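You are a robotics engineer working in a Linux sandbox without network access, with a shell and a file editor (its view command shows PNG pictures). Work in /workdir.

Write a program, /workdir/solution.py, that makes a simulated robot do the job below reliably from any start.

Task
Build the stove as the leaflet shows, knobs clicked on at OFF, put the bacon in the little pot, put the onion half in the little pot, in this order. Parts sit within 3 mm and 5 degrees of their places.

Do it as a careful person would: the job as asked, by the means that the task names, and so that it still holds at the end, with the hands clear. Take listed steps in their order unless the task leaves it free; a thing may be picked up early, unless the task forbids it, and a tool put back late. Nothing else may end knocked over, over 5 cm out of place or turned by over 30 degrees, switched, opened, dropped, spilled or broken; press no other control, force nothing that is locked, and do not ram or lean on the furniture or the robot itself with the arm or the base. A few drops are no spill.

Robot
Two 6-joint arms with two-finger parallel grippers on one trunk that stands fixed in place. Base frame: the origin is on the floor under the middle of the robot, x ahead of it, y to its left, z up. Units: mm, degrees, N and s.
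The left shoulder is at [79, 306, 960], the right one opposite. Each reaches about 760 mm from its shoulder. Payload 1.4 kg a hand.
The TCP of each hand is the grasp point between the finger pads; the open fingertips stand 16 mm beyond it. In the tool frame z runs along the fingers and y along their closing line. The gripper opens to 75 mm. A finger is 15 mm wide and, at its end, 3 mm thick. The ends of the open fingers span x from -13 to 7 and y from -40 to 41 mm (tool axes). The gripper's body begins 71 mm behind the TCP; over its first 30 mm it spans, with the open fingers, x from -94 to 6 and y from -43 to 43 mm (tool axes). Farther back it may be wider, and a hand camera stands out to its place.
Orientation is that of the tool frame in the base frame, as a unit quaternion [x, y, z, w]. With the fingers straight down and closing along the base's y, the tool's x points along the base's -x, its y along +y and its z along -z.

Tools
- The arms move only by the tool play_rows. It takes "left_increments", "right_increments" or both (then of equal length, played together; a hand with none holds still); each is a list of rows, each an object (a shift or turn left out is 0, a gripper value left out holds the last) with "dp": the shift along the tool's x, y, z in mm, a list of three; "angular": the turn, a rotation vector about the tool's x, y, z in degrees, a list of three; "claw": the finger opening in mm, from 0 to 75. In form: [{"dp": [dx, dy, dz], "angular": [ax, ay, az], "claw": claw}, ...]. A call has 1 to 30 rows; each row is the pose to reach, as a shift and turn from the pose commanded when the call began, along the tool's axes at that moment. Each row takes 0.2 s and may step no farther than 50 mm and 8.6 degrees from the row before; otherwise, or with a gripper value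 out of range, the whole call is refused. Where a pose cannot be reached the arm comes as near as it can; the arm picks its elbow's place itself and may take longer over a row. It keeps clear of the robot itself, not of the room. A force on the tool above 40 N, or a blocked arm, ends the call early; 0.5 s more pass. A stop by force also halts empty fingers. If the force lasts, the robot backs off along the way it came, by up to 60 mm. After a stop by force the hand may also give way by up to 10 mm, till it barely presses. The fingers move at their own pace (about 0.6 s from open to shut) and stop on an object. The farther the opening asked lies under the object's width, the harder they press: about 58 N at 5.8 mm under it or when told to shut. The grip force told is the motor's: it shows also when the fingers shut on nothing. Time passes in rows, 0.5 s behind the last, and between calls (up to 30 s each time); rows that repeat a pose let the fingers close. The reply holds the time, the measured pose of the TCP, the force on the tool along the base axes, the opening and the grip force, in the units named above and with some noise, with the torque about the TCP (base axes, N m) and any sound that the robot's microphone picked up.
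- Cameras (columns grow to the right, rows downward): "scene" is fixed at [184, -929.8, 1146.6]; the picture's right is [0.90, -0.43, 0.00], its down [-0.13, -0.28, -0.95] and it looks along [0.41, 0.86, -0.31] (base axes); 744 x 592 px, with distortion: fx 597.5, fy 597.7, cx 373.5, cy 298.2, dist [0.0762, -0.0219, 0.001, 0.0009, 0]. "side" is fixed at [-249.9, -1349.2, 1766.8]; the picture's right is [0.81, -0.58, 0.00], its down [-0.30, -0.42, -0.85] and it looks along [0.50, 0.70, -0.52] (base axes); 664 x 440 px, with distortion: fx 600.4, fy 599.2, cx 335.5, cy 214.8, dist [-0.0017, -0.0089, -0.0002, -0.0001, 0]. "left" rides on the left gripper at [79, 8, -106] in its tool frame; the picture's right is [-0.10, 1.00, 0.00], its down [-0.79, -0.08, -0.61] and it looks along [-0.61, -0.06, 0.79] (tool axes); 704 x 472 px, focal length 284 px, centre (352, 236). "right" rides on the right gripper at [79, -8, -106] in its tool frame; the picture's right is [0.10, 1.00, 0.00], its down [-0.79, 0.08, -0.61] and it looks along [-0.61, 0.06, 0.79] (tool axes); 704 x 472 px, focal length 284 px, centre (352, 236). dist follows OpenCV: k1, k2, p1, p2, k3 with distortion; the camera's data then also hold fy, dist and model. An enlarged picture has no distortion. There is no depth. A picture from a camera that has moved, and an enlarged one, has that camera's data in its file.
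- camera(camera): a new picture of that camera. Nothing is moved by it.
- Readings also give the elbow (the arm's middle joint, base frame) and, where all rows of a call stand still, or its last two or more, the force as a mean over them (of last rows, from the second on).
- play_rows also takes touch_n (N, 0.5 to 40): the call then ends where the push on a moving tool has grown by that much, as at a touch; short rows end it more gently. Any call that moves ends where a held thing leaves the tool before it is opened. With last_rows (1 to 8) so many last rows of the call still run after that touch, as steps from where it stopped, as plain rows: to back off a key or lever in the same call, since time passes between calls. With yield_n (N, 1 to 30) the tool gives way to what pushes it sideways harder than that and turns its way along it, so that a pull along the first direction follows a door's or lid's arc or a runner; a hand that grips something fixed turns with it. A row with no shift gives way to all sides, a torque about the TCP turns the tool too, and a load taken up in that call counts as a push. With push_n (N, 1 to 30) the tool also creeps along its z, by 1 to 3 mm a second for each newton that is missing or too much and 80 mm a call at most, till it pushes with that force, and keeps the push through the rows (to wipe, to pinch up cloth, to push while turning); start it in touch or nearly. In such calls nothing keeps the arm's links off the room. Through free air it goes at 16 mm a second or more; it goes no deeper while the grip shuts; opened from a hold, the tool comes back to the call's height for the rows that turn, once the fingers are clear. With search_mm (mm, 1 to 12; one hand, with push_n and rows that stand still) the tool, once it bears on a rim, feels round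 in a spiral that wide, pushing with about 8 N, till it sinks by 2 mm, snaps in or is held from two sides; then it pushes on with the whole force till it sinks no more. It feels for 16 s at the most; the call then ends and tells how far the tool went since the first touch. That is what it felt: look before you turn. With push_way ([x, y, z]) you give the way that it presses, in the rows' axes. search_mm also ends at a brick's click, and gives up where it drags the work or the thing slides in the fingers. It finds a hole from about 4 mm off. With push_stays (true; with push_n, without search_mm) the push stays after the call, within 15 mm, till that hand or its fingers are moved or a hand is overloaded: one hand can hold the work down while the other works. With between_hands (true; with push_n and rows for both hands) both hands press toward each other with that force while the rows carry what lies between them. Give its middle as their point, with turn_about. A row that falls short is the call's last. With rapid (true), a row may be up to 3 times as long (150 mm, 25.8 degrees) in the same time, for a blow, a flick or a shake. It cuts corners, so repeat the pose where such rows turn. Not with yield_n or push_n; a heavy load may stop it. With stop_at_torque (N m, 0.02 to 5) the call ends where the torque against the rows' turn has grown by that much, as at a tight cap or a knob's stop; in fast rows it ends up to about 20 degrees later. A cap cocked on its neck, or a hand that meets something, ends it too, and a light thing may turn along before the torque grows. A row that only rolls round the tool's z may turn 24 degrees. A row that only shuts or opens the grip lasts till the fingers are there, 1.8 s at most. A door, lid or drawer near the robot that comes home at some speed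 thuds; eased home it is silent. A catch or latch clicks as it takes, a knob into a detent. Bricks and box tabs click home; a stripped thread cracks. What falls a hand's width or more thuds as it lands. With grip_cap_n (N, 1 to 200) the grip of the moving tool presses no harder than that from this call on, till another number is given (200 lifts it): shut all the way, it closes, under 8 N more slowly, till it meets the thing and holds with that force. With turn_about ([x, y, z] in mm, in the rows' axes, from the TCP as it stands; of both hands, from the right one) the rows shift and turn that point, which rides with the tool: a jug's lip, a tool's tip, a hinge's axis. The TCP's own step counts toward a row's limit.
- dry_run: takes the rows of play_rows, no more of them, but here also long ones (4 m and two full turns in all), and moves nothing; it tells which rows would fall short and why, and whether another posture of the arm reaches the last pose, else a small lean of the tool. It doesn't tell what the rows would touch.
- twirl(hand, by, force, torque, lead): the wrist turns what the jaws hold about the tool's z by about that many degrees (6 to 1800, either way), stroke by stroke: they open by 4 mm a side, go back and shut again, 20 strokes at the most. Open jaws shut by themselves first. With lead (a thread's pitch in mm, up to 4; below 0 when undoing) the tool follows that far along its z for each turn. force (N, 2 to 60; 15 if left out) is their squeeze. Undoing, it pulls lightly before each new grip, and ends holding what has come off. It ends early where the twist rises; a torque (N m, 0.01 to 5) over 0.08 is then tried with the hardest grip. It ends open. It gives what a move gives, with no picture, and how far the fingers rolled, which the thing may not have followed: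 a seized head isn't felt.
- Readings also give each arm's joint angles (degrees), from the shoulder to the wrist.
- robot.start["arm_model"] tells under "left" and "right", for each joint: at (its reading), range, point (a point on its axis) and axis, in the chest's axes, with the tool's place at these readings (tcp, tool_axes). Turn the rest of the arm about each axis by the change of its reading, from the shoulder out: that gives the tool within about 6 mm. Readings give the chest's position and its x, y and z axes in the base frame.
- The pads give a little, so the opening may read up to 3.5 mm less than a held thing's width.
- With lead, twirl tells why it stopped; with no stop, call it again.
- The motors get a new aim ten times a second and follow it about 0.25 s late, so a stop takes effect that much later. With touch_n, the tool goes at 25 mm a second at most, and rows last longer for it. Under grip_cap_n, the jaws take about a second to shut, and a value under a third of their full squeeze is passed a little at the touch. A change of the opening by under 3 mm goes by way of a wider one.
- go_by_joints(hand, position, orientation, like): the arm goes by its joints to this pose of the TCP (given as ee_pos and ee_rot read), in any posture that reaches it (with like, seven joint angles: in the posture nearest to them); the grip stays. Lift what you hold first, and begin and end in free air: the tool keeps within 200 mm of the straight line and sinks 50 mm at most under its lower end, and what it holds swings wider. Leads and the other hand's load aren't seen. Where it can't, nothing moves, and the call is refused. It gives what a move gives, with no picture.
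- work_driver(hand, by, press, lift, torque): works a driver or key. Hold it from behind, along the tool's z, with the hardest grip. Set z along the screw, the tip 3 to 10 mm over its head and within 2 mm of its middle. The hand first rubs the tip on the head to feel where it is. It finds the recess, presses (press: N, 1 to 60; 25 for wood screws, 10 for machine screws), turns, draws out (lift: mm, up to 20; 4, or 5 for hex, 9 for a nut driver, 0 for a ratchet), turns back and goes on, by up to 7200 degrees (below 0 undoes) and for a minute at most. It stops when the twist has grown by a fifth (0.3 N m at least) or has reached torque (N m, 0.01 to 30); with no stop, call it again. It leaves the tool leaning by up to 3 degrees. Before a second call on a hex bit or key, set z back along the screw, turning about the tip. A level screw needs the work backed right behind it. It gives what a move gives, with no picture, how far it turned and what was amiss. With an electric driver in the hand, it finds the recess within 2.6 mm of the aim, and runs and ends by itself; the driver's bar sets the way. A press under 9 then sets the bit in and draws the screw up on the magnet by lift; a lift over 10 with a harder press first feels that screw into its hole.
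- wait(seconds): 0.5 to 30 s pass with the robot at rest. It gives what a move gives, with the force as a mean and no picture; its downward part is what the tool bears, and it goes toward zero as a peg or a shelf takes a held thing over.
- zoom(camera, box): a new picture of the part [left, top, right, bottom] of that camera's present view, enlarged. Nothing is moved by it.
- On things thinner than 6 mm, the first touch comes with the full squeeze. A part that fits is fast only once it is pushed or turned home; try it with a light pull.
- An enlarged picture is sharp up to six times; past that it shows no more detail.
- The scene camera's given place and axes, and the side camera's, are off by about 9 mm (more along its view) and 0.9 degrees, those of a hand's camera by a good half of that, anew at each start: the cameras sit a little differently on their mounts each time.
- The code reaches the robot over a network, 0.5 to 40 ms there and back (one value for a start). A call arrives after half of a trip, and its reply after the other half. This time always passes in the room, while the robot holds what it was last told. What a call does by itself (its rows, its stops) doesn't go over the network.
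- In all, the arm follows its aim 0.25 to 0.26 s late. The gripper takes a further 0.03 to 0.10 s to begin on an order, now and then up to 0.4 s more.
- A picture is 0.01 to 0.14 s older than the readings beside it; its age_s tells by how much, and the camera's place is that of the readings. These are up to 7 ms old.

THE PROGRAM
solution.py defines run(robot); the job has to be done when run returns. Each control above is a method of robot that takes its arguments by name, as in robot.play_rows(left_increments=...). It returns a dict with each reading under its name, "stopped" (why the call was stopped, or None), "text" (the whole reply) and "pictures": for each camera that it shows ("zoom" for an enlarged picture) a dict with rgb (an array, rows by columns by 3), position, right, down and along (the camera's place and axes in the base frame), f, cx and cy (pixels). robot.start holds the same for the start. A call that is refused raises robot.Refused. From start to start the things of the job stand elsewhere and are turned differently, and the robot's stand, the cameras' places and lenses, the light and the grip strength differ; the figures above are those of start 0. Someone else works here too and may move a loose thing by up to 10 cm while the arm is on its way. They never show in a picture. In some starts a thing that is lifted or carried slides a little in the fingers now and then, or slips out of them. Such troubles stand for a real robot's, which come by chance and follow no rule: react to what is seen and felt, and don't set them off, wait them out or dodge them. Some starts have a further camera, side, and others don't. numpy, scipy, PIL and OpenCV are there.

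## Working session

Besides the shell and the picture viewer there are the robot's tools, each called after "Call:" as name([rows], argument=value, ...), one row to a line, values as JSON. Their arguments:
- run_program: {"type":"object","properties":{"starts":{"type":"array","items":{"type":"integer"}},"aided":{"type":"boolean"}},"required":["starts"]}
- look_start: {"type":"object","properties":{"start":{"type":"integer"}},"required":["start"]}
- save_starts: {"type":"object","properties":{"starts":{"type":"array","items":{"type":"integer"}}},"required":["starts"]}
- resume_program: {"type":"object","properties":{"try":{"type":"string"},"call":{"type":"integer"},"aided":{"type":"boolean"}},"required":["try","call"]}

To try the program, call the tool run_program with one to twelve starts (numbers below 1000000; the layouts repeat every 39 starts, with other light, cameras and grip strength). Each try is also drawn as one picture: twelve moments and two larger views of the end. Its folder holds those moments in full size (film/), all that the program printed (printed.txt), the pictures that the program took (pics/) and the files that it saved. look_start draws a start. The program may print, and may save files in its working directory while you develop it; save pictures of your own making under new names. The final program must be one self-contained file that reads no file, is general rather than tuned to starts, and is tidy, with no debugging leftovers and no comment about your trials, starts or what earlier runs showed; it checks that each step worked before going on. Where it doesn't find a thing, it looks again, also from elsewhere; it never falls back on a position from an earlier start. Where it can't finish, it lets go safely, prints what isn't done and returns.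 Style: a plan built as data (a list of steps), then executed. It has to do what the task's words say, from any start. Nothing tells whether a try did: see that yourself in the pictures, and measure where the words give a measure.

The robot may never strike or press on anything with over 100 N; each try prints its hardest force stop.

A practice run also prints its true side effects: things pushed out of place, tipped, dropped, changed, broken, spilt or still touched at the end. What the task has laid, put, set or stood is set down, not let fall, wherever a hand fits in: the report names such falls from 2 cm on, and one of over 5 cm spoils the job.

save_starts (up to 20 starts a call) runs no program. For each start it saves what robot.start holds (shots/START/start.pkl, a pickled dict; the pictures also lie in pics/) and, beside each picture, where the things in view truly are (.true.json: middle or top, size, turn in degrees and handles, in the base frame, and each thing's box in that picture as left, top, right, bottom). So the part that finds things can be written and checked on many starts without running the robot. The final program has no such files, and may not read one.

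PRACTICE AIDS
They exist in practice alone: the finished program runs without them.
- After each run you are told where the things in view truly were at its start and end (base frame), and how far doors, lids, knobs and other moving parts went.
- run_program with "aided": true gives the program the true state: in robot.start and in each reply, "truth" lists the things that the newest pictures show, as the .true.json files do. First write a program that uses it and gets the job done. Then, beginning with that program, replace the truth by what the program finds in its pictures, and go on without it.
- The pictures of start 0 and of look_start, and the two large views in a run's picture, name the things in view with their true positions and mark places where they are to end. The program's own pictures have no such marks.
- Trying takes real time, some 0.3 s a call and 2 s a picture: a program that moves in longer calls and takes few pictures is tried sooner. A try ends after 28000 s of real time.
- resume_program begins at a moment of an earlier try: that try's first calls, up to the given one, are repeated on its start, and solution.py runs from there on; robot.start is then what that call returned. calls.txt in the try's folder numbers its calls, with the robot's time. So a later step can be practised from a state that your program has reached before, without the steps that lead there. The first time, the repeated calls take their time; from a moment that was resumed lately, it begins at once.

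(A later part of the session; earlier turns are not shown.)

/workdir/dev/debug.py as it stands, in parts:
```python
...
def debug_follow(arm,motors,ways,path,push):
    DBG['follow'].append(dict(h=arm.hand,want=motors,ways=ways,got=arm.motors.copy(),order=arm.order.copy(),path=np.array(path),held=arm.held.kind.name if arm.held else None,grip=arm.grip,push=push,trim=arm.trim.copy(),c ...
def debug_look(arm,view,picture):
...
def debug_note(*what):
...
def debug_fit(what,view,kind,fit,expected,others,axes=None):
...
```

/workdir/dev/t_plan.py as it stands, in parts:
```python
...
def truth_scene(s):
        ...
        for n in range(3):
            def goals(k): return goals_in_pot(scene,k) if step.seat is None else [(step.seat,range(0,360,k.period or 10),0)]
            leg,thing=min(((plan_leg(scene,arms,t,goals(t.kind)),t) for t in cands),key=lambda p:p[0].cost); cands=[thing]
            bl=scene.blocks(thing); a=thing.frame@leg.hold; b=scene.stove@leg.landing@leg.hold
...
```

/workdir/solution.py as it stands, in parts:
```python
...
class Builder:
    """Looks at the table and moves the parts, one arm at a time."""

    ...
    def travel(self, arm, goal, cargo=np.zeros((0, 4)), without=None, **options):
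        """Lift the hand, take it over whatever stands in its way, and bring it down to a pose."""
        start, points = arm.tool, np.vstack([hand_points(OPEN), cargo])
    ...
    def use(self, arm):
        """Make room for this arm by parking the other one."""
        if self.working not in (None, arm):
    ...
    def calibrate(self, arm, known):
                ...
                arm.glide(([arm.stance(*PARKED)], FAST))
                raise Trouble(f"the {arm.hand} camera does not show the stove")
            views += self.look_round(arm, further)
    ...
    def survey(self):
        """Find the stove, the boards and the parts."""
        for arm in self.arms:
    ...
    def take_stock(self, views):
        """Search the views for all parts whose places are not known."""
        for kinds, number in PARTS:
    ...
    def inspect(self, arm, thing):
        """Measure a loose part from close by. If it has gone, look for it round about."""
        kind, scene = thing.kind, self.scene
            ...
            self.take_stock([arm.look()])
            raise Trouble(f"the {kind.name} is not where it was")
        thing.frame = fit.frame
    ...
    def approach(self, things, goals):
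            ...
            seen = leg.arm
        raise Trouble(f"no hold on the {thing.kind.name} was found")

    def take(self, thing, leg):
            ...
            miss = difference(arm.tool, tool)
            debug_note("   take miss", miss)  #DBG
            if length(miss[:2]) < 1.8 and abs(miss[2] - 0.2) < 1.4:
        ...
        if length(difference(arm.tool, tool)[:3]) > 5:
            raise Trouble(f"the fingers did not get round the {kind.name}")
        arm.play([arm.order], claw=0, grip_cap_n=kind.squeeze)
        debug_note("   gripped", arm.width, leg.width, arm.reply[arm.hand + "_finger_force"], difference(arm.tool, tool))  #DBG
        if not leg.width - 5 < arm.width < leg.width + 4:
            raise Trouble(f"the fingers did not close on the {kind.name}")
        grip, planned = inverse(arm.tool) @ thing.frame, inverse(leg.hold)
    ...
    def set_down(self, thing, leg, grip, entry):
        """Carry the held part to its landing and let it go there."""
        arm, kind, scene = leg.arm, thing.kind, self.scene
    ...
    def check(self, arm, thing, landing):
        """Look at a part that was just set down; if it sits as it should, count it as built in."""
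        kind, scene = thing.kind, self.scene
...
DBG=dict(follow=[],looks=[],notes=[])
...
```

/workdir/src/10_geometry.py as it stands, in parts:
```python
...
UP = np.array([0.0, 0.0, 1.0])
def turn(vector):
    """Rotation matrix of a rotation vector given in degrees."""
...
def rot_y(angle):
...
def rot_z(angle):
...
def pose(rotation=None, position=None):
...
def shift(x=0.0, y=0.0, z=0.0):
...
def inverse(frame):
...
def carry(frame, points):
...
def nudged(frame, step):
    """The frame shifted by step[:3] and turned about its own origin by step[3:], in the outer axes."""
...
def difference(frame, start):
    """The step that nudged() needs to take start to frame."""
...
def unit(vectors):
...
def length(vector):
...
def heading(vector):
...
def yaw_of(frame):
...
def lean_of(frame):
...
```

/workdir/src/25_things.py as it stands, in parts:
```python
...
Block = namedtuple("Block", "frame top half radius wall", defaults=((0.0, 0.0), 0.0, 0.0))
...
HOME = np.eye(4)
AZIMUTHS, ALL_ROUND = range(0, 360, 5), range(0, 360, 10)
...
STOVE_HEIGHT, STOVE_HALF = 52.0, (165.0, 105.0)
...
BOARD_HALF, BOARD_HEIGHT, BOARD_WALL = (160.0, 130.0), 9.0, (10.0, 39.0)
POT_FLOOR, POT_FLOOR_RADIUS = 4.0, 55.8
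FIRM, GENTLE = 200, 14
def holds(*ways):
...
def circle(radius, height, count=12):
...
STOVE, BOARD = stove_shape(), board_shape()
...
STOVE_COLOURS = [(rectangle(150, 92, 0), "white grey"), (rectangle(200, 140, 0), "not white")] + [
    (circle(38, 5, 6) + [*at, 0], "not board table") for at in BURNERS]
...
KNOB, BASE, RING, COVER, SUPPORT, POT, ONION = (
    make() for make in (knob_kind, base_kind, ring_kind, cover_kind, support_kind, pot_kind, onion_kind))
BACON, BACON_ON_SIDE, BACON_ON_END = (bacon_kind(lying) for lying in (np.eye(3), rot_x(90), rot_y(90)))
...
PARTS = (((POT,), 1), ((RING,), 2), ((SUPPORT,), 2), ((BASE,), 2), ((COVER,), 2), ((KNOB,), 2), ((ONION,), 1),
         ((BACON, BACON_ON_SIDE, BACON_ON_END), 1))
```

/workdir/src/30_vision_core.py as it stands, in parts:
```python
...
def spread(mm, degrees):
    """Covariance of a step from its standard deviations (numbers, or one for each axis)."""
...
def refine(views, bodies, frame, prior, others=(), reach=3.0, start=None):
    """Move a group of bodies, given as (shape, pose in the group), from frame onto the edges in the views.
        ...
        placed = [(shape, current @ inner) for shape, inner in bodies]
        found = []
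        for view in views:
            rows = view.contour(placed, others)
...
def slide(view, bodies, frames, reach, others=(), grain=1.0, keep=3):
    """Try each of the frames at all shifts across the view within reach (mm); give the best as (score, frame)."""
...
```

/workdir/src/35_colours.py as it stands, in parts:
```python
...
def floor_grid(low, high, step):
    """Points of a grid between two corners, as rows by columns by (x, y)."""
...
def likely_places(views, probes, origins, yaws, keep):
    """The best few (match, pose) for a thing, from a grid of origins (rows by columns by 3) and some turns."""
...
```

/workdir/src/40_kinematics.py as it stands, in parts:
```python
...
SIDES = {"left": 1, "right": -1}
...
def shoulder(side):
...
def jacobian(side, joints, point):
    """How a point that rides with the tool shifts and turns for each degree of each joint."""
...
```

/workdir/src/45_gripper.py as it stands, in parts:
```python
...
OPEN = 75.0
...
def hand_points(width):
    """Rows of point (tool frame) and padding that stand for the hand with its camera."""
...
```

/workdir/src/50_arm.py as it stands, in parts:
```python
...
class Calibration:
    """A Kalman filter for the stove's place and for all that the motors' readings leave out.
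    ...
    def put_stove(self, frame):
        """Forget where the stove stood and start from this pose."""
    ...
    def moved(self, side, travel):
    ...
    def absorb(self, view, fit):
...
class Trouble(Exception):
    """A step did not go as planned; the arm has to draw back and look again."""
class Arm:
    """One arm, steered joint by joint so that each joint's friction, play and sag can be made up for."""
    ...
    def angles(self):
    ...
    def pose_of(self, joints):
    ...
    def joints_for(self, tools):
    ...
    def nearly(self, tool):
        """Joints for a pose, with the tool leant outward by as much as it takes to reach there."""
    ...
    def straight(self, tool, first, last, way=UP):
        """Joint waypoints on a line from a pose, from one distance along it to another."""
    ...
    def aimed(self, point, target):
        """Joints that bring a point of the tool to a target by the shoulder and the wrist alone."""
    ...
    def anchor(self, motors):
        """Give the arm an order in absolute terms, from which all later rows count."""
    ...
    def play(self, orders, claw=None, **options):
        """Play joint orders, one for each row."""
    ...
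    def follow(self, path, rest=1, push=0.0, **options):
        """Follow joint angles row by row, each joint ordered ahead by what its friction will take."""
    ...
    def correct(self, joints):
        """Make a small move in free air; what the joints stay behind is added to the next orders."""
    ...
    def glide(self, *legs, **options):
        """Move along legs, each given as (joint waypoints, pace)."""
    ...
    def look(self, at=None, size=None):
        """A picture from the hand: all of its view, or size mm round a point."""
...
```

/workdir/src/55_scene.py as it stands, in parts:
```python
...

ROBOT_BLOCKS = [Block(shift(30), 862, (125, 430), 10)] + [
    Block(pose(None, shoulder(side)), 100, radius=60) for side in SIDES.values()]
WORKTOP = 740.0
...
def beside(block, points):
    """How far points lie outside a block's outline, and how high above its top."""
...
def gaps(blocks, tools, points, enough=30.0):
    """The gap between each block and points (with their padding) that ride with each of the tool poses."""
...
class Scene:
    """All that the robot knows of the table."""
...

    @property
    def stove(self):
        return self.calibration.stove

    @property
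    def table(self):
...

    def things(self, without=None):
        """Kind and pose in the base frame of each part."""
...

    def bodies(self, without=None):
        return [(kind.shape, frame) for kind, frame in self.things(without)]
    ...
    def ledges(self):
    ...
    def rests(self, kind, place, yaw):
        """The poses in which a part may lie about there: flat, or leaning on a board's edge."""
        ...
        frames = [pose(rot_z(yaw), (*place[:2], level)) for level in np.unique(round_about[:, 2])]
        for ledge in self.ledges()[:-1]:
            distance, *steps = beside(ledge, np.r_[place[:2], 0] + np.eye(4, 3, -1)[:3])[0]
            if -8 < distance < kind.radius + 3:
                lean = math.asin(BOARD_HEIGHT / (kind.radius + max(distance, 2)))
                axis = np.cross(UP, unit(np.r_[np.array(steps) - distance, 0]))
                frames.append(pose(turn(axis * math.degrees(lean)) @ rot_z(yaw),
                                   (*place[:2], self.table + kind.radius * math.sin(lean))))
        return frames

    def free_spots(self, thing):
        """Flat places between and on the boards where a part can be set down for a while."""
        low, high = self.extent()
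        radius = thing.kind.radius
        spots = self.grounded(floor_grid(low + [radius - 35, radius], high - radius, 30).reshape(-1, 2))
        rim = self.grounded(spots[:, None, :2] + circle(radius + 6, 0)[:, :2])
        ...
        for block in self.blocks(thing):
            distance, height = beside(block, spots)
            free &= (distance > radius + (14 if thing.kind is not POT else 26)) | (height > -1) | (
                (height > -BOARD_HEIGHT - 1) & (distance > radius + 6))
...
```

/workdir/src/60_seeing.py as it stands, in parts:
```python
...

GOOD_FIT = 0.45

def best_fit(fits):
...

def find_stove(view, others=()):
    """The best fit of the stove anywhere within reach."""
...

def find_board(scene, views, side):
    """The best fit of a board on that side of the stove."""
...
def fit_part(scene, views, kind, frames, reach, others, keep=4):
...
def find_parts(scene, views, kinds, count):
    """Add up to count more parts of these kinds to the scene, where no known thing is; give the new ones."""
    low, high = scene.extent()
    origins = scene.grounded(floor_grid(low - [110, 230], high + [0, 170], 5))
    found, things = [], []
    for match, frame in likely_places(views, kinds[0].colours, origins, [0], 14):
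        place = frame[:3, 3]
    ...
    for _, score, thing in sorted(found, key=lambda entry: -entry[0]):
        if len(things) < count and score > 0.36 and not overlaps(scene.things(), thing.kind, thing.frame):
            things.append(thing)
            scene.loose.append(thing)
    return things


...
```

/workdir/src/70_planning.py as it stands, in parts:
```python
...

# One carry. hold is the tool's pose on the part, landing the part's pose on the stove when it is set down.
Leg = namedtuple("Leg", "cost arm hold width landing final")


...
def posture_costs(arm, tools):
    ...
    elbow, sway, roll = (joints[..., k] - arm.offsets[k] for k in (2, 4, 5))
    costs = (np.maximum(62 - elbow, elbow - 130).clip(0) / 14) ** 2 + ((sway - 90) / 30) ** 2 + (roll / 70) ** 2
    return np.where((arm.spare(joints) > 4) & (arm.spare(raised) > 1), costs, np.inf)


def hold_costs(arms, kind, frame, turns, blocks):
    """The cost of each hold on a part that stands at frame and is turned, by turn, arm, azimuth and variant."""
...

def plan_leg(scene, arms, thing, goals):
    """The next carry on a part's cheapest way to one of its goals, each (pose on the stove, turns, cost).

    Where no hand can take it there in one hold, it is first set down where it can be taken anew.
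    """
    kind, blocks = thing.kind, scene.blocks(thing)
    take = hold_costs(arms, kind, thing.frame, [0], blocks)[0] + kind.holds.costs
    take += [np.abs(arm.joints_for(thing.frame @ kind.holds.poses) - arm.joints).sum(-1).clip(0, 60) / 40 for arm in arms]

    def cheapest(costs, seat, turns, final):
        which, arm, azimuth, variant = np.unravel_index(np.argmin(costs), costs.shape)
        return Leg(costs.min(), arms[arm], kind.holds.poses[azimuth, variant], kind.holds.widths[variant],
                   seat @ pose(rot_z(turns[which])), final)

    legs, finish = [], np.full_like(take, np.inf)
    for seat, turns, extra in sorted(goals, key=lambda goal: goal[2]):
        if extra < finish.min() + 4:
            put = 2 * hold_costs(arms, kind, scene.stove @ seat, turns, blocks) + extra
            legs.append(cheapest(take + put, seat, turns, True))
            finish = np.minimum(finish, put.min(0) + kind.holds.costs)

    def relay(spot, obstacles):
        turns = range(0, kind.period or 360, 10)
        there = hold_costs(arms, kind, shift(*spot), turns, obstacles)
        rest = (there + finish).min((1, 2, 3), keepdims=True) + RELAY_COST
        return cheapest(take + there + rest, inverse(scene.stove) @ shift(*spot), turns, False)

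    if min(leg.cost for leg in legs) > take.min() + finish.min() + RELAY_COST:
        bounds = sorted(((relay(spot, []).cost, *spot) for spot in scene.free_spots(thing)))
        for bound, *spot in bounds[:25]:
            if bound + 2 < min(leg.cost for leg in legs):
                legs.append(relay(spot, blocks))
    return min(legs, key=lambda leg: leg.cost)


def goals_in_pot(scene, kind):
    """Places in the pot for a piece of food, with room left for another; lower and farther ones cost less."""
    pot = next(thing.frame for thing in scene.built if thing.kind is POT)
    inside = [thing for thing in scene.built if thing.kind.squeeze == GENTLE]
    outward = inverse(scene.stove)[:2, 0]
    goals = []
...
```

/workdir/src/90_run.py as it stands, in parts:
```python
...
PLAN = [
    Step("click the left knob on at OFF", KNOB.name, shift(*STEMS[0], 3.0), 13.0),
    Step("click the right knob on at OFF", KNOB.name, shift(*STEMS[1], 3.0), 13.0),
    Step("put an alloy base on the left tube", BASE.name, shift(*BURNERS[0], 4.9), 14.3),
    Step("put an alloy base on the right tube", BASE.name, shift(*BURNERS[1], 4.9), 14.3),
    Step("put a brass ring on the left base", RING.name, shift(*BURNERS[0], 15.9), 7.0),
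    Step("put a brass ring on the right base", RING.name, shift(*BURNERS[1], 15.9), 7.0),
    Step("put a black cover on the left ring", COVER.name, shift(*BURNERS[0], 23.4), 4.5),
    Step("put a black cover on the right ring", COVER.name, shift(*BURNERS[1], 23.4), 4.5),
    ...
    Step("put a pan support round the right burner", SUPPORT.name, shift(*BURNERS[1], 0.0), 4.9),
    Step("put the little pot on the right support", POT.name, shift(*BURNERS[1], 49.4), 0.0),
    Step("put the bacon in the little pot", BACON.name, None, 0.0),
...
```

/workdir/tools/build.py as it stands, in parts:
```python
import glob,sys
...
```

View /workdir/view/f.png

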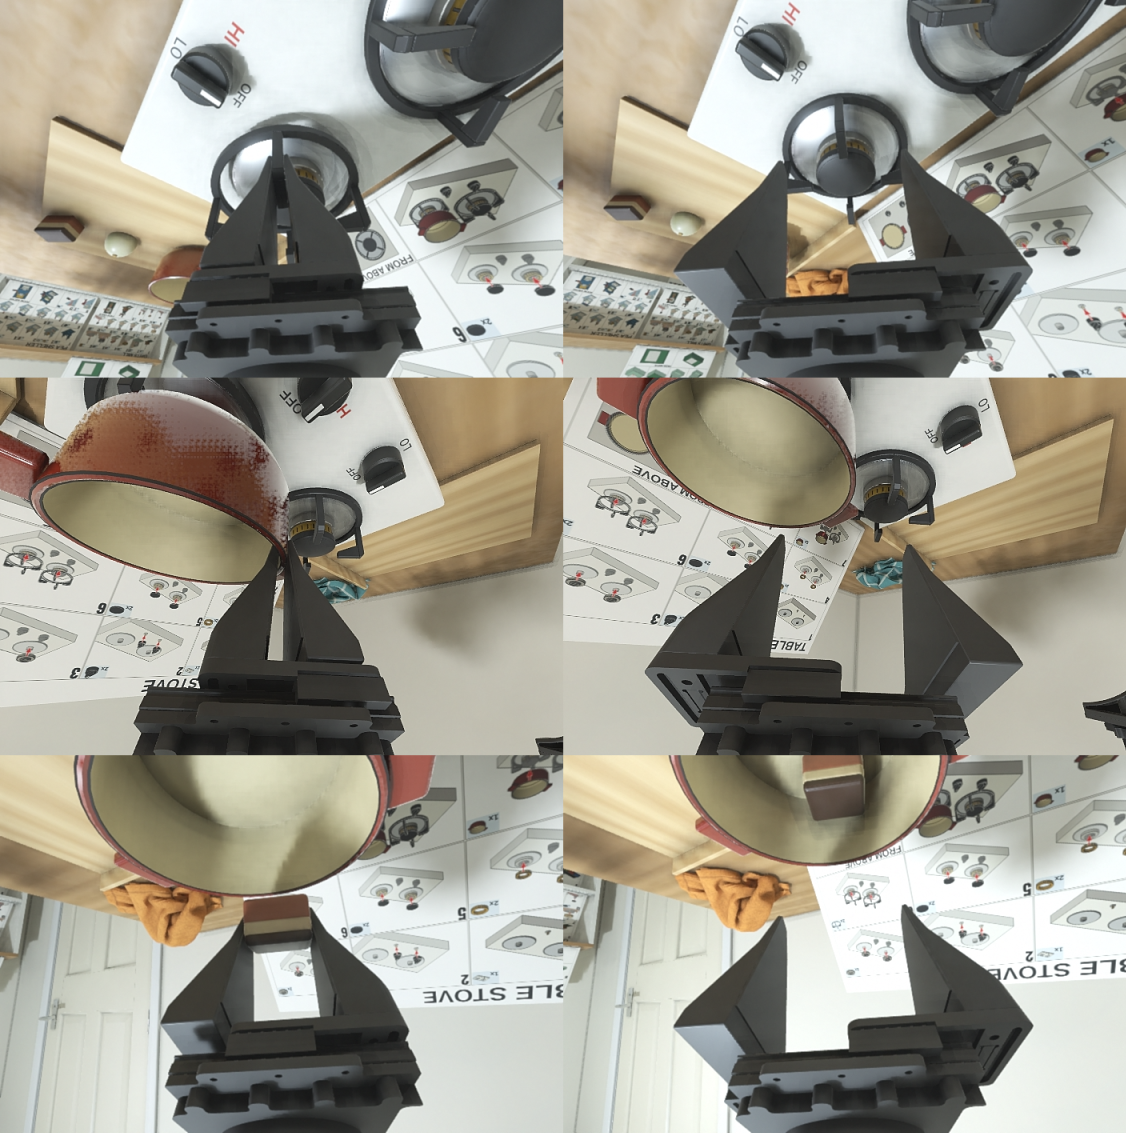

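```bash
cd /workdir && python - <<'EOF'
def sub(path, old, new):
    t=open(path).read()
    assert t.count(old)==1, (path, old[:60], t.count(old))
    open(path,'w').write(t.replace(old,new))
def between(path, a, b, new):
    t=open(path).read(); i=t.index(a); j=t.index(b,i) if b else len(t)
    open(path,'w').write(t[:i]+new+t[j:])
sub('src/55_scene.py','''[Block(shift(30), 862, (125, 430), 10)] + [
    Block(pose(None, shoulder(side)), 100, radius=60)''','''[Block(shift(30), 900, (125, 430), 10)] + [
    Block(pose(None, shoulder(side)), 100, radius=70)''')
between('src/55_scene.py','        for ledge in self.ledges()[:-1]:','    def free_spots','''        for ledge in self.ledges()[:-1]:
            distance, *steps = beside(ledge, np.r_[place[:2], 0] + np.eye(4, 3, -1)[:3])[0]
            outward = unit(np.r_[np.array(steps) - distance, 0])
            profile = kind.shape.edges[:, :3] @ np.c_[outward @ rot_z(yaw), UP]
            extent = -profile[profile[:, 1] < BOARD_HEIGHT - 1, 0].min()
            for lean in range(3, 40) if -8 < distance < extent + 3 else ():
                away, height = (profile @ rot_z(lean)[:2, :2]).T
                if (height[away < -np.clip(distance, 2, extent - 3)] - height.min() > BOARD_HEIGHT - 0.3).all():
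                    rotation = turn(np.cross(UP, outward) * lean) @ rot_z(yaw)
                    frames.append(pose(rotation, (*place[:2], self.table - height.min())))
                    break
        return frames

''')
sub('src/55_scene.py','''    def bodies(self, without=None):''','''    def lacking(self):
        """For each sort of part of which some are not known: its ways of lying and how many."""
        known = [kind.name for kind, _ in self.things()]
        return [(kinds, number - known.count(kinds[0].name)) for kinds, number in PARTS
                if known.count(kinds[0].name) < number]

    def bodies(self, without=None):''')
between('src/60_seeing.py','def find_stove','def find_board','''def fit_stove_about(view, frame, turns, others=()):
    """The best fit of the stove some centimetres round a pose, turned by about one of the angles."""
    bodies = [(STOVE, HOME)]
    starts = slide(view, bodies, [frame @ pose(rot_z(yaw)) for yaw in turns], 60, others, grain=3, keep=3)
    fits = [refine([view], bodies, start, spread(15, 4), others, reach=8) for _, start in starts]
    return best_fit(fit for fit in fits if fit.count > 100)


def find_stove(view, others=()):
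    """The best fit of the stove anywhere within reach."""
    places = floor_grid((250, -500), (800, 700), 16)
    origins = np.dstack([places, np.full(places.shape[:2], WORKTOP + STOVE_HEIGHT)])
    turns = [yaw + half for yaw in range(-12, 13, 6) for half in (0, 180)]
    return best_fit(fit_stove_about(view, frame, turns, others)
                    for _, frame in likely_places([view], STOVE_COLOURS, origins, range(0, 180, 12), 3))


def fit_stove(scene, view, others=()):
    """The stove near where it is expected in the view."""
    doubt, bodies = np.sqrt(np.diag(scene.calibration.doubt(view))), [(STOVE, HOME)]
    others = [*scene.bodies(view.arm.held), *others]
    if doubt[:3].max() > 8:
        return fit_stove_about(view, scene.stove, range(-8, 9, 4), others)
    prior = spread(3 * doubt[:3] + 1, 3 * doubt[3:] + 0.4)
    starts = slide(view, bodies, [scene.stove], 4 * doubt[:3].max() + 6, others, grain=2, keep=2)
    fits = [refine([view], bodies, scene.stove, prior, others, 6 if doubt[:3].max() > 3 else 3, start)
            for _, start in starts]
    return best_fit(fit for fit in fits if fit.count > 40)


def fit_near(view, kind, expected, prior, others, tries, reach):
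    """The fit of a part that should be at expected; where that is poor, the tries are slid over the view."""
    bodies = [(kind.shape, HOME)]
    fit = refine([view], bodies, expected, prior, others, reach=2.5)
    if fit.score > GOOD_FIT + 0.15:
        return fit
    return best_fit([fit] + [refine([view], bodies, start, 4 * prior, others, reach=2)
                             for _, start in slide(view, bodies, tries, reach, others, keep=4)])


''')
sub('src/60_seeing.py','''    """Add up to count more parts of these kinds to the scene, where no known thing is; give the new ones."""''','''    """Add up to count more parts of these kinds to the scene, where no known thing is."""''')
sub('src/60_seeing.py','''    found, things = [], []
''','''    found = []
''')
sub('src/60_seeing.py','''        if len(things) < count and score > 0.36 and not overlaps(scene.things(), thing.kind, thing.frame):
            things.append(thing)
            scene.loose.append(thing)
    return things
''','''        if count and score > POOR_FIT and not overlaps(scene.things(), thing.kind, thing.frame):
            scene.loose.append(thing)
            count -= 1
''')
sub('src/60_seeing.py','GOOD_FIT = 0.45','GOOD_FIT, POOR_FIT = 0.45, 0.36')
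# planning
sub('src/70_planning.py','''# One carry. hold is the tool's pose on the part, landing the part's pose on the stove when it is set down.
Leg = namedtuple("Leg", "cost arm hold width landing final")
''','''# A place for a part: its pose on the stove, the turns that are as good, how high above it the part meets its
# guide, and its cost.
Goal = namedtuple("Goal", "seat turns entry cost")

# One carry. hold is the tool's pose on the part, landing the part's pose on the stove when it is set down.
Leg = namedtuple("Leg", "cost arm hold width landing entry final")
''')
sub('src/70_planning.py','''(roll / 70) ** 2
''','''(roll / 70) ** 2
    for failed in arm.shunned:
        near = np.linalg.norm(tools[:, :3, 3] - failed[:3, 3], axis=1) < 30
        costs += 8 * near * np.exp(6 * ((tools[:, :3, :3] * failed[:3, :3]).sum((1, 2)) - 3))
''')
between('src/70_planning.py','def plan_leg',None,'''def plan_leg(scene, arms, thing, goals):
    """The next carry on a part's cheapest way to one of its goals.

    Where no hand can take it there in one hold, it is first set down where it can be taken anew.
    """
    kind, blocks = thing.kind, scene.blocks(thing)
    take = hold_costs(arms, kind, thing.frame, [0], blocks)[0] + kind.holds.costs
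    take += [np.abs(arm.joints_for(thing.frame @ kind.holds.poses) - arm.joints).sum(-1).clip(0, 90) / 30
             for arm in arms]

    def cheapest(costs, goal, final):
        which, arm, azimuth, variant = np.unravel_index(np.argmin(costs), costs.shape)
        return Leg(costs.min(), arms[arm], kind.holds.poses[azimuth, variant], kind.holds.widths[variant],
                   goal.seat @ pose(rot_z(goal.turns[which])), goal.entry, final)

    legs, finish = [], np.full_like(take, np.inf)
    for goal in sorted(goals, key=lambda goal: goal.cost):
        if goal.cost < finish.min() + 4:
            put = 2 * hold_costs(arms, kind, scene.stove @ goal.seat, goal.turns, blocks) + goal.cost
            legs.append(cheapest(take + put, goal, True))
            finish = np.minimum(finish, put.min(0) + kind.holds.costs)

    def relay(spot, obstacles):
        goal = Goal(inverse(scene.stove) @ shift(*spot), range(0, kind.period or 360, 10), 0.0, RELAY_COST)
        there = hold_costs(arms, kind, shift(*spot), goal.turns, obstacles)
        return cheapest(take + there + (there + finish).min((1, 2, 3), keepdims=True) + goal.cost, goal, False)

    if min(leg.cost for leg in legs) > take.min() + finish.min() + RELAY_COST:
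        bounds = sorted(((relay(spot, []).cost, *spot) for spot in scene.free_spots(thing)))
        for bound, *spot in bounds[:25]:
            if bound + 2 < min(leg.cost for leg in legs):
                legs.append(relay(spot, blocks))
    return min(legs, key=lambda leg: leg.cost)


def goals_in_pot(scene, kind):
    """Places in the pot for a piece of food, with room left for another; lower and farther ones cost less."""
    floor = scene.pot.frame[:3, 3] + POT_FLOOR * UP
    inside = [thing for thing in scene.built if thing.kind.squeeze == GENTLE]
    outward = inverse(scene.stove)[:2, 0]
    goals = []
    for place in np.vstack([circle(POT_FLOOR_RADIUS - kind.radius - 4, 0), circle(20, 0)[:12 * bool(inside)]]):
        touch = max((thing.kind.radius + kind.radius + 1 - length((thing.frame[:3, 3] - floor - place)[:2])
                     for thing in inside), default=0)
        cost = max(touch, 0) ** 2 if inside else 1 - place[:2] @ outward / length(place)
        goals += [Goal(shift(*floor + place + drop * UP), ALL_ROUND, POT.height - POT_FLOOR - drop, cost + extra)
                  for drop, extra in ((0, 0), (7, 3), (14, 7), (24, 20), (34, 30))]
    return goals


def goals_of(scene, step, kind):
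    if step.seat is None:
        return goals_in_pot(scene, kind)
    return [Goal(step.seat, range(0, 360, kind.period or 10), step.entry, 0.0)]


''')
sub('src/55_scene.py','''    def things(self, without=None):''','''    @property
    def pot(self):
        return next(thing for thing in self.built if thing.kind is POT)

    def things(self, without=None):''')
sub('src/55_scene.py','''            distance, height = beside(block, spots)
''','''            distance, height = beside(block, spots)
''')
EOF
cat > src/80_actions.py <<'EOF'
# ---------------------------------------------------------------- doing the work

# Stances of a hand: azimuth (outward) and distance from its shoulder, height, tilt and twist.
PARKED = (35, 250, 1000, 0, 0)
LOOKOUTS = ((12, 225, 1000, -8, 0), (12, 380, 1020, 3, 0), (-35, 400, 1020, 5, 0), (-35, 235, 1000, -8, 0))
MORE_LOOKOUTS = ((28, 300, 990, -5, -25), (-10, 310, 960, -5, 0), (-55, 330, 980, 0, 20))
FAST, STEADY, SLOW = 45, 18, 7
TRIES = 9


class Builder:
    """Looks at the table and moves the parts, one arm at a time."""

    def __init__(self, robot):
        self.calibration = Calibration()
        self.arms = [Arm(robot, hand, self.calibration) for hand in SIDES]
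        self.scene = Scene(self.calibration)
        self.working, self.aim, self.last_seen, self.stove_lost = None, None, None, False

    # -- moving

    def travel(self, arm, goal, **options):
        """Lift the hand, take it over whatever stands in its way, and bring it down to a pose."""
        self.use(arm)
        start, points, routes = arm.tool, hand_points(OPEN), []
        if arm.held:
            underside = np.vstack([circle(arm.held.kind.radius, 0, 24), circle(arm.held.kind.radius / 2, 0)])
            points = np.vstack([points, np.c_[carry(arm.grip, underside), np.zeros(len(underside))]])
        blocks = self.scene.blocks(arm.held)
        for height in max(start[2, 3] + 15, goal[2, 3]) + np.arange(0, 200, 15):
            up, down = arm.straight(start, 0, height - start[2, 3]), arm.straight(goal, height - goal[2, 3], 0)
            across = np.array([arm.pose_of(joints) for joints in np.linspace(up[-1], down[0], 30)])
            crowded = ((25 - gaps(blocks, across, points, enough=25.0).min(1)) ** 2).sum()
            routes.append((crowded + height / 3, up, down))
            if crowded < 5:
                break
        _, up, down = min(routes, key=lambda route: route[0])
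        arm.trim = np.zeros(6)
        arm.glide((up[1:], STEADY), (down[:1], FAST), (down[1:], STEADY), **options)

    def use(self, arm):
        """Make room for this arm by parking the other one."""
        if self.working not in (None, arm):
            self.travel(self.working, self.working.pose_of(self.working.stance(*PARKED)))
        self.working = arm

    # -- looking

    def look_round(self, arm, stances):
        views = []
        for stance in stances:
            if self.scene.boards:
                self.travel(arm, arm.pose_of(arm.stance(*stance)), rest=2, claw=OPEN)
            else:
                arm.glide(([arm.stance(*stance)], FAST), rest=2)
            views.append(arm.look())
        return views

    def look_down(self, arm, point, height, short=15, tilt=5, twist=0):
        """A view from a hand at that height above a point, and short of it."""
        way = (point - shoulder(arm.side))[:2]
        distance = np.clip(length(way) - short, 235, 500)
        return self.look_round(arm, [(arm.side * heading(way) - twist / 5, distance, point[2] + height, tilt, twist)])[0]

    def sight_stove(self, view):
        """Correct the calibration by the stove as the view shows it; give the fit."""
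        arm = view.arm
        fit = fit_stove(self.scene, view, [(arm.held.kind.shape, arm.tool @ arm.grip)] if arm.held else [])
        debug_note("   stove", fit.score, fit.count, difference(fit.frame, self.scene.stove))  #DBG
        if fit.score > GOOD_FIT + 0.05:
            self.calibration.absorb(view, fit)
        return fit

    def discover_stove(self, arm):
        """Look round for the stove, wherever it stands; give the views."""
        views, found = [], []
        for stances in (LOOKOUTS, MORE_LOOKOUTS):
            views += self.look_round(arm, stances)
            found += [(find_stove(view), view) for view in views[len(found):]]
            fit, view = max(found, key=lambda pair: (pair[0].score - 0.3) * pair[0].count)
            if fit.score > GOOD_FIT and fit.count > 300:
                self.calibration.put_stove(fit.frame)
                self.calibration.absorb(view, fit)
                self.stove_lost = False
                return views
        raise Trouble(f"the {arm.hand} camera does not show the stove")

    def calibrate(self, arm, views):
        """Look at the stove from three sides, and take in the other views of it as well; give all views."""
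        close = []
        for how in ((190, 60, 10, 0), (140, 70, 10, 35), (140, 120, 25, -35)):
            close.append(self.look_down(arm, self.scene.stove[:3, 3], *how))
            self.sight_stove(close[-1])
        for view in views:
            self.calibration.moved(arm.side, math.inf)
            self.sight_stove(arm.place(view))
        arm.glide(([arm.stance(0, 300, 1000, 0, 0), arm.stance(*PARKED)], FAST))
        return views + close

    def survey(self):
        """Find the stove, the boards and the parts."""
        for arm in self.arms:
            arm.anchor(arm.stance(*PARKED))
        left, right = self.arms
        views = self.calibrate(left, self.discover_stove(left))
        views += self.calibrate(right, self.look_round(right, LOOKOUTS))
        for view in views:
            view.arm.place(view)
        fits = [find_board(self.scene, views, side) for side in SIDES.values()]
        self.scene.boards = [fit.frame for fit in fits]
        self.take_stock(views)
        debug_note("survey", self.calibration.state[:4], [(f.score, f.frame[:3, 3]) for f in fits], [(t.kind.name, t.frame[:3, 3]) for t in self.scene.loose])  #DBG
        self.search(MORE_LOOKOUTS)

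    def take_stock(self, views):
        """Search the views for all parts whose places are not known."""
        for kinds, count in self.scene.lacking():
            find_parts(self.scene, views, kinds, count)

    def search(self, *rounds):
        """While parts are lacking, look for them: where one was last seen, then from the rounds of stances."""
        if self.last_seen is not None and self.scene.lacking():
            self.take_stock([self.look_down(self.working, self.last_seen, 190, short) for short in (70, -30)])
        self.last_seen = None
        for stances, arm in itertools.product(rounds, sorted(self.arms, key=lambda arm: arm is not self.working)):
            if self.scene.lacking():
                self.take_stock(self.look_round(arm, stances))

    def lose(self, thing, words):
        self.scene.loose.remove(thing)
        self.last_seen, self.aim = thing.frame[:3, 3], None
        raise Trouble(f"the {thing.kind.name} {words}")

    def inspect(self, arm, thing):
        """Measure a loose part from close by."""
        kind, scene, place = thing.kind, self.scene, thing.frame[:3, 3]
        view = arm.look(carry(thing.frame, UP * kind.height / 2), 2 * kind.radius + 60)
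        others = [(STOVE, scene.stove), *scene.bodies(thing)]
        fit = fit_part(scene, [view], kind, [thing.frame, *scene.rests(kind, place, yaw_of(thing.frame))], 12, others)
        if fit.score < GOOD_FIT + 0.15:
            free = refine([view], [(kind.shape, HOME)], thing.frame, spread(4, 5), others)
            turned = fit_any_turn(scene, [view], kind, place, 25, others)
            fit = best_fit([fit, turned, free._replace(score=free.score - 0.06)])
        debug_fit("inspect", view, kind, fit, thing.frame, others)  #DBG
        if fit.score < POOR_FIT:
            self.lose(thing, "is not where it was")
        thing.frame = fit.frame

    def measure_grip(self, view):
        """Find how the held part sits in the hand."""
        arm = view.arm
        kind, tool = arm.held.kind, arm.tool
        axes = np.kron(np.eye(2), tool[:3, :3])
        prior = axes @ spread((3, 0.7, 3), (1.5, 4, 2)) @ axes.T
        pitched = [tool @ pose(rot_y(angle)) @ arm.grip for angle in (0, -10, 10, -20, 20)]
        fit = fit_near(view, kind, pitched[0], prior, (), pitched, 14)
        debug_fit("in hand", view, kind, fit, pitched[0], [], tool)  #DBG
        if fit.score < POOR_FIT:
            raise Trouble(f"the {kind.name} does not show in the hand")
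        arm.grip = inverse(tool) @ fit.frame

    def seen_on_stove(self, view, thing, landing):
        """The fit of a part that should sit at landing, and by how much it is off in the stove's axes."""
        scene = self.scene
        place, others = scene.stove @ landing, [(STOVE, scene.stove), *scene.bodies(thing)]
        tries = [place @ pose(rot_z(yaw)) for yaw in (0, -8, 8)]
        fit = fit_near(view, thing.kind, place, spread(2.5, (3, 3, 4)), others, tries, 15)
        debug_fit("check", view, thing.kind, fit, place, others, place)  #DBG
        return fit, difference(inverse(scene.stove) @ fit.frame, landing)

    # -- handling

    def approach(self, things, step):
        """Bring a hand over the part that is easiest to take to its place, and plan its carry from a close look."""
        seen = None
        for _ in range(5):
            leg, thing = min(((plan_leg(self.scene, self.arms, thing, goals_of(self.scene, step, thing.kind)), thing)
                              for thing in things), key=lambda pair: pair[0].cost)
            debug_note(" leg", thing.kind.name, leg.arm.hand, leg.cost, "tilt", 180 - lean_of(leg.hold), "final", leg.final, leg.arm.joints_for(thing.frame @ leg.hold), leg.arm.joints_for(self.scene.stove @ leg.landing @ leg.hold))  #DBG
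            if not math.isfinite(leg.cost):
                self.lose(thing, "cannot be carried to its place from where it seems to be")
            things, self.aim = [thing], thing.frame @ leg.hold
            hover = thing.frame @ shift(z=HOVER) @ leg.hold
            off = difference(hover, leg.arm.tool)
            if seen is leg.arm and length(off[:3]) < 25 and length(off[3:]) < 25:
                return thing, leg
            self.travel(leg.arm, hover, claw=OPEN)
            self.inspect(leg.arm, thing)
            seen = leg.arm
        raise Trouble(f"no hold on the {thing.kind.name} was found")

    def take(self, thing, leg):
        """Close the fingers on a part."""
        arm, kind, tool = leg.arm, thing.kind, thing.frame @ leg.hold
        way = arm.straight(tool, 30, 0, thing.frame[:3, 2])
        arm.glide((way[:1], STEADY), (way[1:], SLOW), claw=opening(self.scene.blocks(thing), tool, leg.width))
        for _ in range(3):
            miss = difference(arm.tool, tool)
            debug_note("   take miss", miss)  #DBG
            if length(miss[:2]) < 1.8 and abs(miss[2] - 0.2) < 1.4 or miss[2] > 6:
                break
            arm.correct(arm.aimed(np.zeros(3), tool[:3, 3]))
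        if length(difference(arm.tool, tool)[:3]) > 5:
            raise Trouble(f"the fingers did not get round the {kind.name}")
        arm.play([arm.order], claw=0, grip_cap_n=kind.squeeze)
        debug_note("   gripped", arm.width, leg.width, arm.reply[arm.hand + "_finger_force"], difference(arm.tool, tool))  #DBG
        if not 0.78 * leg.width < arm.width < leg.width + 4.5:
            raise Trouble(f"the fingers did not close on the {kind.name}")
        arm.held, arm.grip, arm.heard = thing, inverse(arm.tool) @ thing.frame, ""
        arm.grip[1, 3] = inverse(leg.hold)[1, 3]

    def lower(self, arm, landing, entry):
        """Line the held part up over its guide and let it down; tell how far it stays above its landing."""
        aim, shoulder_only = max(entry - 2.5, 0), np.eye(6)[1]
        first = arm.nearly(shift(z=aim) @ landing @ inverse(arm.grip))
        rise = shoulder_only / jacobian(arm.side, first, landing[:3, 3])[2, 1]
        arm.glide(([first + rise * (entry - aim + 7)], SLOW))
        for _ in range(4):
            first = arm.aimed(arm.grip[:3, 3], landing[:3, 3] + aim * UP)
            debug_note("   line up", first - arm.joints)  #DBG
            if np.abs(first - arm.joints)[3:].max() < 0.2:
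                break
            arm.correct(np.where(shoulder_only, arm.joints, first))
        first = np.where(shoulder_only, first, arm.joints)
        for depth in (aim + 2, aim + 6):
            way = arm.straight(arm.pose_of(first), 0, -depth) if aim > 5 else [first, first - rise * depth]
            arm.glide((way if depth < aim + 6 else way[-1:], 0.6 * SLOW))
            miss = difference(arm.tool @ arm.grip, landing)
            debug_note("   lowered", miss, arm.reply[arm.hand + "_wrist_force"])  #DBG
            if miss[2] < 1.2:
                break
        return miss[2]

    def press(self, arm):
        """Push the held knob down, harder and harder, till it clicks."""
        seated = arm.joints
        for push in (6, 9, 12, 16, 20, 25):
            if "snap" not in arm.heard:
                arm.follow([seated], push=push)
                debug_note("   push", push, difference(arm.tool, arm.pose_of(seated)), arm.reply[arm.hand + "_wrist_force"])  #DBG
        if "snap" not in arm.heard:
            raise Trouble("the knob did not click")

    def set_down(self, leg):
        """Carry the held part to its landing and let it go there."""
        arm, scene, kind = leg.arm, self.scene, leg.arm.held.kind
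        self.aim = scene.stove @ leg.landing @ leg.hold
        self.travel(arm, scene.stove @ leg.landing @ shift(z=leg.entry + 22) @ inverse(arm.grip))
        for attempt in range(3):
            view = arm.look()
            self.measure_grip(view)
            fit = self.sight_stove(view)
            if fit.count > 250 and fit.score < POOR_FIT:
                self.stove_lost = True
                raise Trouble("the stove is not where it was")
            above = self.lower(arm, scene.stove @ leg.landing, leg.entry)
            if above < (max(3.0, leg.entry / 2) if leg.entry and attempt < 2 else 7):
                break
            arm.glide((arm.straight(arm.tool, 0, leg.entry + 22 - above), STEADY))
        else:
            raise Trouble(f"the {kind.name} does not go down on its place")
        if kind is KNOB and leg.final:
            self.press(arm)
        self.let_go(arm, leg.entry)

    def let_go(self, arm, entry=0.0):
        """Relax the arm, open the fingers and draw them back."""
        thing, arm.held, arm.trim = arm.held, None, np.zeros(6)
        arm.follow([arm.joints], rest=0)
        thing.frame = arm.tool @ arm.grip
        arm.play([arm.order], claw=opening(self.scene.blocks(thing), arm.tool, arm.width + 1.5))
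        arm.glide((arm.straight(arm.tool, 0, 20), SLOW), (arm.straight(arm.tool, 35, entry + HOVER), STEADY))

    def check(self, arm, thing, landing):
        """Look at a part that was just set down; if it sits as it should, count it as built in."""
        kind, scene, food = thing.kind, self.scene, thing.kind.squeeze == GENTLE
        self.aim = None
        arm.play([arm.order], claw=OPEN)
        if food:
            landing = pose(landing[:3, :3], (*landing[:2, 3], scene.pot.frame[2, 3] + POT_FLOOR))
        for again in (False, True):
            place = (scene.stove @ landing)[:3, 3]
            view = self.look_down(arm, place, 125) if again or food or kind is POT else arm.look()
            self.sight_stove(view)
            fit, off = self.seen_on_stove(view, thing, landing)
            fine = length(off[:2]) < 2.3 and abs(off[2]) < 3 and length(off[3:5]) < 4 and abs(off[5]) < 4
            if fit.score > POOR_FIT and (fine or food):
                break
        else:
            if fit.score > GOOD_FIT and kind is not KNOB:
                thing.frame = fit.frame
                raise Trouble(f"the {kind.name} does not sit right")
            off[:] = 0
        scene.loose.remove(thing)
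        scene.built.append(thing)
        thing.frame = nudged(landing, off * [1, 1, 0, 0, 0, 1])

    def recover(self):
        """After trouble: put back what the hand still holds, draw the hand back and give it a fresh order."""
        arm = self.working
        if self.aim is not None:
            arm.shunned.append(self.aim)
        self.aim = None
        try:
            if arm.held and arm.width > 2:
                arm.glide((arm.straight(arm.tool, 0, 15), SLOW))
                self.travel(arm, shift(z=25) @ arm.held.frame @ inverse(arm.grip))
                self.lower(arm, arm.held.frame, 0.0)
                self.let_go(arm)
        except Trouble as trouble:
            print(trouble)
        arm.held, arm.trim = None, np.zeros(6)
        arm.play([arm.order], claw=min(arm.width + 10, OPEN))
        arm.glide((arm.straight(arm.tool, 0, 45), STEADY))
        arm.anchor(arm.motors)

    def carry_out(self, step):
        """Do one step of the plan; tell whether it worked."""
        debug_note("STEP", step.words, time.time() - DBG["t0"])  #DBG
        thing, troubled = None, False
        for _ in range(TRIES):
            try:
                if troubled:
                    self.recover()
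                if self.stove_lost:
                    self.calibrate(self.working, self.discover_stove(self.working))
                if self.last_seen is not None or not any(loose.kind.name == step.name for loose in self.scene.loose):
                    self.search(LOOKOUTS, MORE_LOOKOUTS)
                things = [loose for loose in self.scene.loose if loose.kind.name == step.name]
                if not things:
                    return False
                troubled = False
                thing, leg = self.approach([thing] if thing in things else things, step)
                self.take(thing, leg)
                self.set_down(leg)
                if leg.final:
                    self.check(leg.arm, thing, leg.landing)
                    return True
            except Trouble as trouble:
                print(trouble)
                debug_note("TROUBLE", trouble)  #DBG
                troubled = True
        self.recover()
        return False


EOF
python - <<'EOF'
t=open('/workdir/src/90_run.py').read()
for a,b in (('3.0), 13.0','3.3), 12.7'),('4.9), 14.3','5.0), 14.2'),('15.9), 7.0','16.6), 6.6'),('23.4), 4.5','23.8), 4.5'),('49.4), 0.0','49.6), 0.0')): t=t.replace(a,b)
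open('/workdir/src/90_run.py','w').write(t)
t=open('/workdir/dev/t_plan.py').read()
t=t.replace("            def goals(k): return goals_in_pot(scene,k) if step.seat is None else [(step.seat,range(0,360,k.period or 10),0)]\n","            def goals(k): return goals_of(scene,step,k)\n")
open('/workdir/dev/t_plan.py','w').write(t)
EOF
export OMP_NUM_THREADS=1 OPENBLAS_NUM_THREADS=1; (python dev/t_plan.py 12 16 2 > /tmp/a.txt 2>&1 &  python dev/t_plan.py 0 11 17 > /tmp/b.txt 2>&1; wait); cat /tmp/a.txt /tmp/b.txt
python - <<'EOF'
exec(open('/workdir/dev/t_plan.py').read().split("if __name__")[0])
scene,arms=truth_scene(9); b=scene.boards[1][:3,3]
for k in (KNOB,BASE,RING,COVER,SUPPORT,POT,ONION,BACON):
    print(k.name,[[round(lean_of(f)) for f in scene.rests(k,b+[-160-d,0,0],20)[-1:]][0] for d in (-5,0,5,10,14,20,25,40,55)])
EOF
```

```text
12 6s kno:L5 t8 e57/115 g4/7 | kno:R4 t16 e131/73 g4/7 | bas:L6 t8 e129/87 g3/3 | bas:R6 t22 e59/65 g3/3 | rin:L6 t8 e124/86 g3/4 | rin:L6 t16 e88/75 g3/4 | cov:L4 t16 e102/97 g7/7 | cov:L4 t16 e67/74 g3/7 | sup:L3 t8 e86/67 g25/15 | sup:L3 t8 e98/80 g30/9 | pot:R4 t28 e122/64 g30/30 | bac:R19 t27 e120/82 g4/8>L6 t28 e83/80 g8/5 d0 | hal:R12 t16 e135/49 g2/3 d7
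16 4s kno:L8 t10 e54/92 g3/7 | kno:L20 t47 e68/117 g3/10 | bas:L6 t8 e130/87 g3/3 | bas:L6 t16 e133/76 g3/3 | rin:L6 t0 e138/72 g3/4 | rin:R6 t22 e79/63 g3/4 | cov:L5 t28 e67/113 g3/7 | cov:R8 t22 e148/62 g3/7 | sup:L4 t8 e109/67 g20/15 | sup:L3 t8 e95/80 g30/9 | pot:R3 t22 e106/60 g30/30 | bac:R16 t16 e148/55 g2/3 d0 | hal:R10 t28 e145/61 g2/7 d7
2 8s kno:L8 t8 e48/65 g4/7 | kno:L24 t50 e83/128 g3/4>L6 t0 e75/62 g4/7 | bas:L6 t8 e115/93 g3/3 | bas:L6 t0 e129/104 g3/3 | rin:L5 t16 e85/104 g3/4 | rin:L6 t0 e136/102 g3/4 | cov:R5 t22 e90/70 g3/7 | cov:L35 t53 e53/142 g-0/7 | sup:L3 t8 e99/72 g30/15 | sup:L4 t8 e81/123 g30/9 | pot:R7 t47 e121/59 g29/30 | bac:L13 t47 e43/145 g7/6 d0 | hal:R19 t8 e127/124 g2/2>L8 t8 e73/113 g2/6 d7
0 4s kno:R16 t8 e70/76 g4/4>L5 t22 e84/64 g4/7 | kno:R11 t37 e92/55 g4/7 | bas:L8 t41 e130/64 g3/3 | bas:R10 t50 e63/51 g3/3 | rin:L7 t41 e122/63 g3/4 | rin:R10 t50 e127/50 g3/4 | cov:L6 t41 e61/62 g3/7 | cov:R9 t50 e99/50 g3/7 | sup:L5 t33 e66/59 g25/16 | sup:L8 t44 e121/59 g30/17 | pot:R21 t41 e56/61 g30/21>R8 t53 e122/57 g30/30 | bac:R33 t8 e126/69 g10/8>R23 t53 e130/40 g16/4 d14 | hal:R42 t50 e122/52 g2/3 d34
11 4s kno:L5 t8 e84/121 g4/7 | kno:L4 t0 e84/111 g4/7 | bas:L7 t0 e140/76 g3/3 | bas:L8 t0 e147/72 g3/3 | rin:L5 t8 e116/88 g3/4 | rin:L5 t8 e100/85 g3/4 | cov:L4 t8 e60/87 g3/7 | cov:L5 t0 e132/70 g3/7 | sup:L4 t16 e72/83 g30/13 | sup:L4 t16 e65/108 g30/12 | pot:R7 t44 e112/56 g27/30 | bac:L6 t37 e57/113 g10/7 d0 | hal:L9 t16 e67/98 g2/3 d7
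17 4s kno:L5 t16 e60/128 g4/7 | kno:L13 t27 e61/106 g4/10 | bas:L6 t8 e119/88 g3/3 | bas:R8 t37 e54/60 g3/3 | rin:L5 t8 e100/87 g3/4 | rin:L7 t37 e53/118 g7/4 | cov:L4 t8 e76/86 g3/7 | cov:L5 t22 e69/97 g3/7 | sup:L4 t8 e64/72 g29/15 | sup:L4 t8 e68/92 g30/9 | pot:L5 t37 e57/114 g30/30 | bac:L5 t33 e93/101 g8/7 d0 | hal:L15 t28 e60/106 g4/3 d14
knob [29, 29, 24, 19, 18, 0, 0, 0, 0]
alloy base [16, 16, 15, 13, 12, 11, 10, 0, 0]
brass ring [18, 18, 16, 14, 13, 11, 10, 0, 0]
black cover [27, 27, 24, 20, 17, 6, 6, 0, 0]
pan support [8, 8, 8, 7, 7, 6, 6, 5, 5]
little pot [9, 9, 9, 8, 8, 7, 7, 6, 5]
onion half [23, 23, 19, 16, 15, 13, 0, 0, 0]
bacon [22, 22, 19, 16, 14, 13, 0, 0, 0]
```

```bash
cd /workdir && sed -i 's/for yaw in (0, -8, 8)\]/for yaw in ((0, -8, 8) if thing.kind.period else (0,))]/' src/80_actions.py && python tools/build.py && python -m pyflakes solution.py 2>/dev/null | head
```

```text
1865 lines
```

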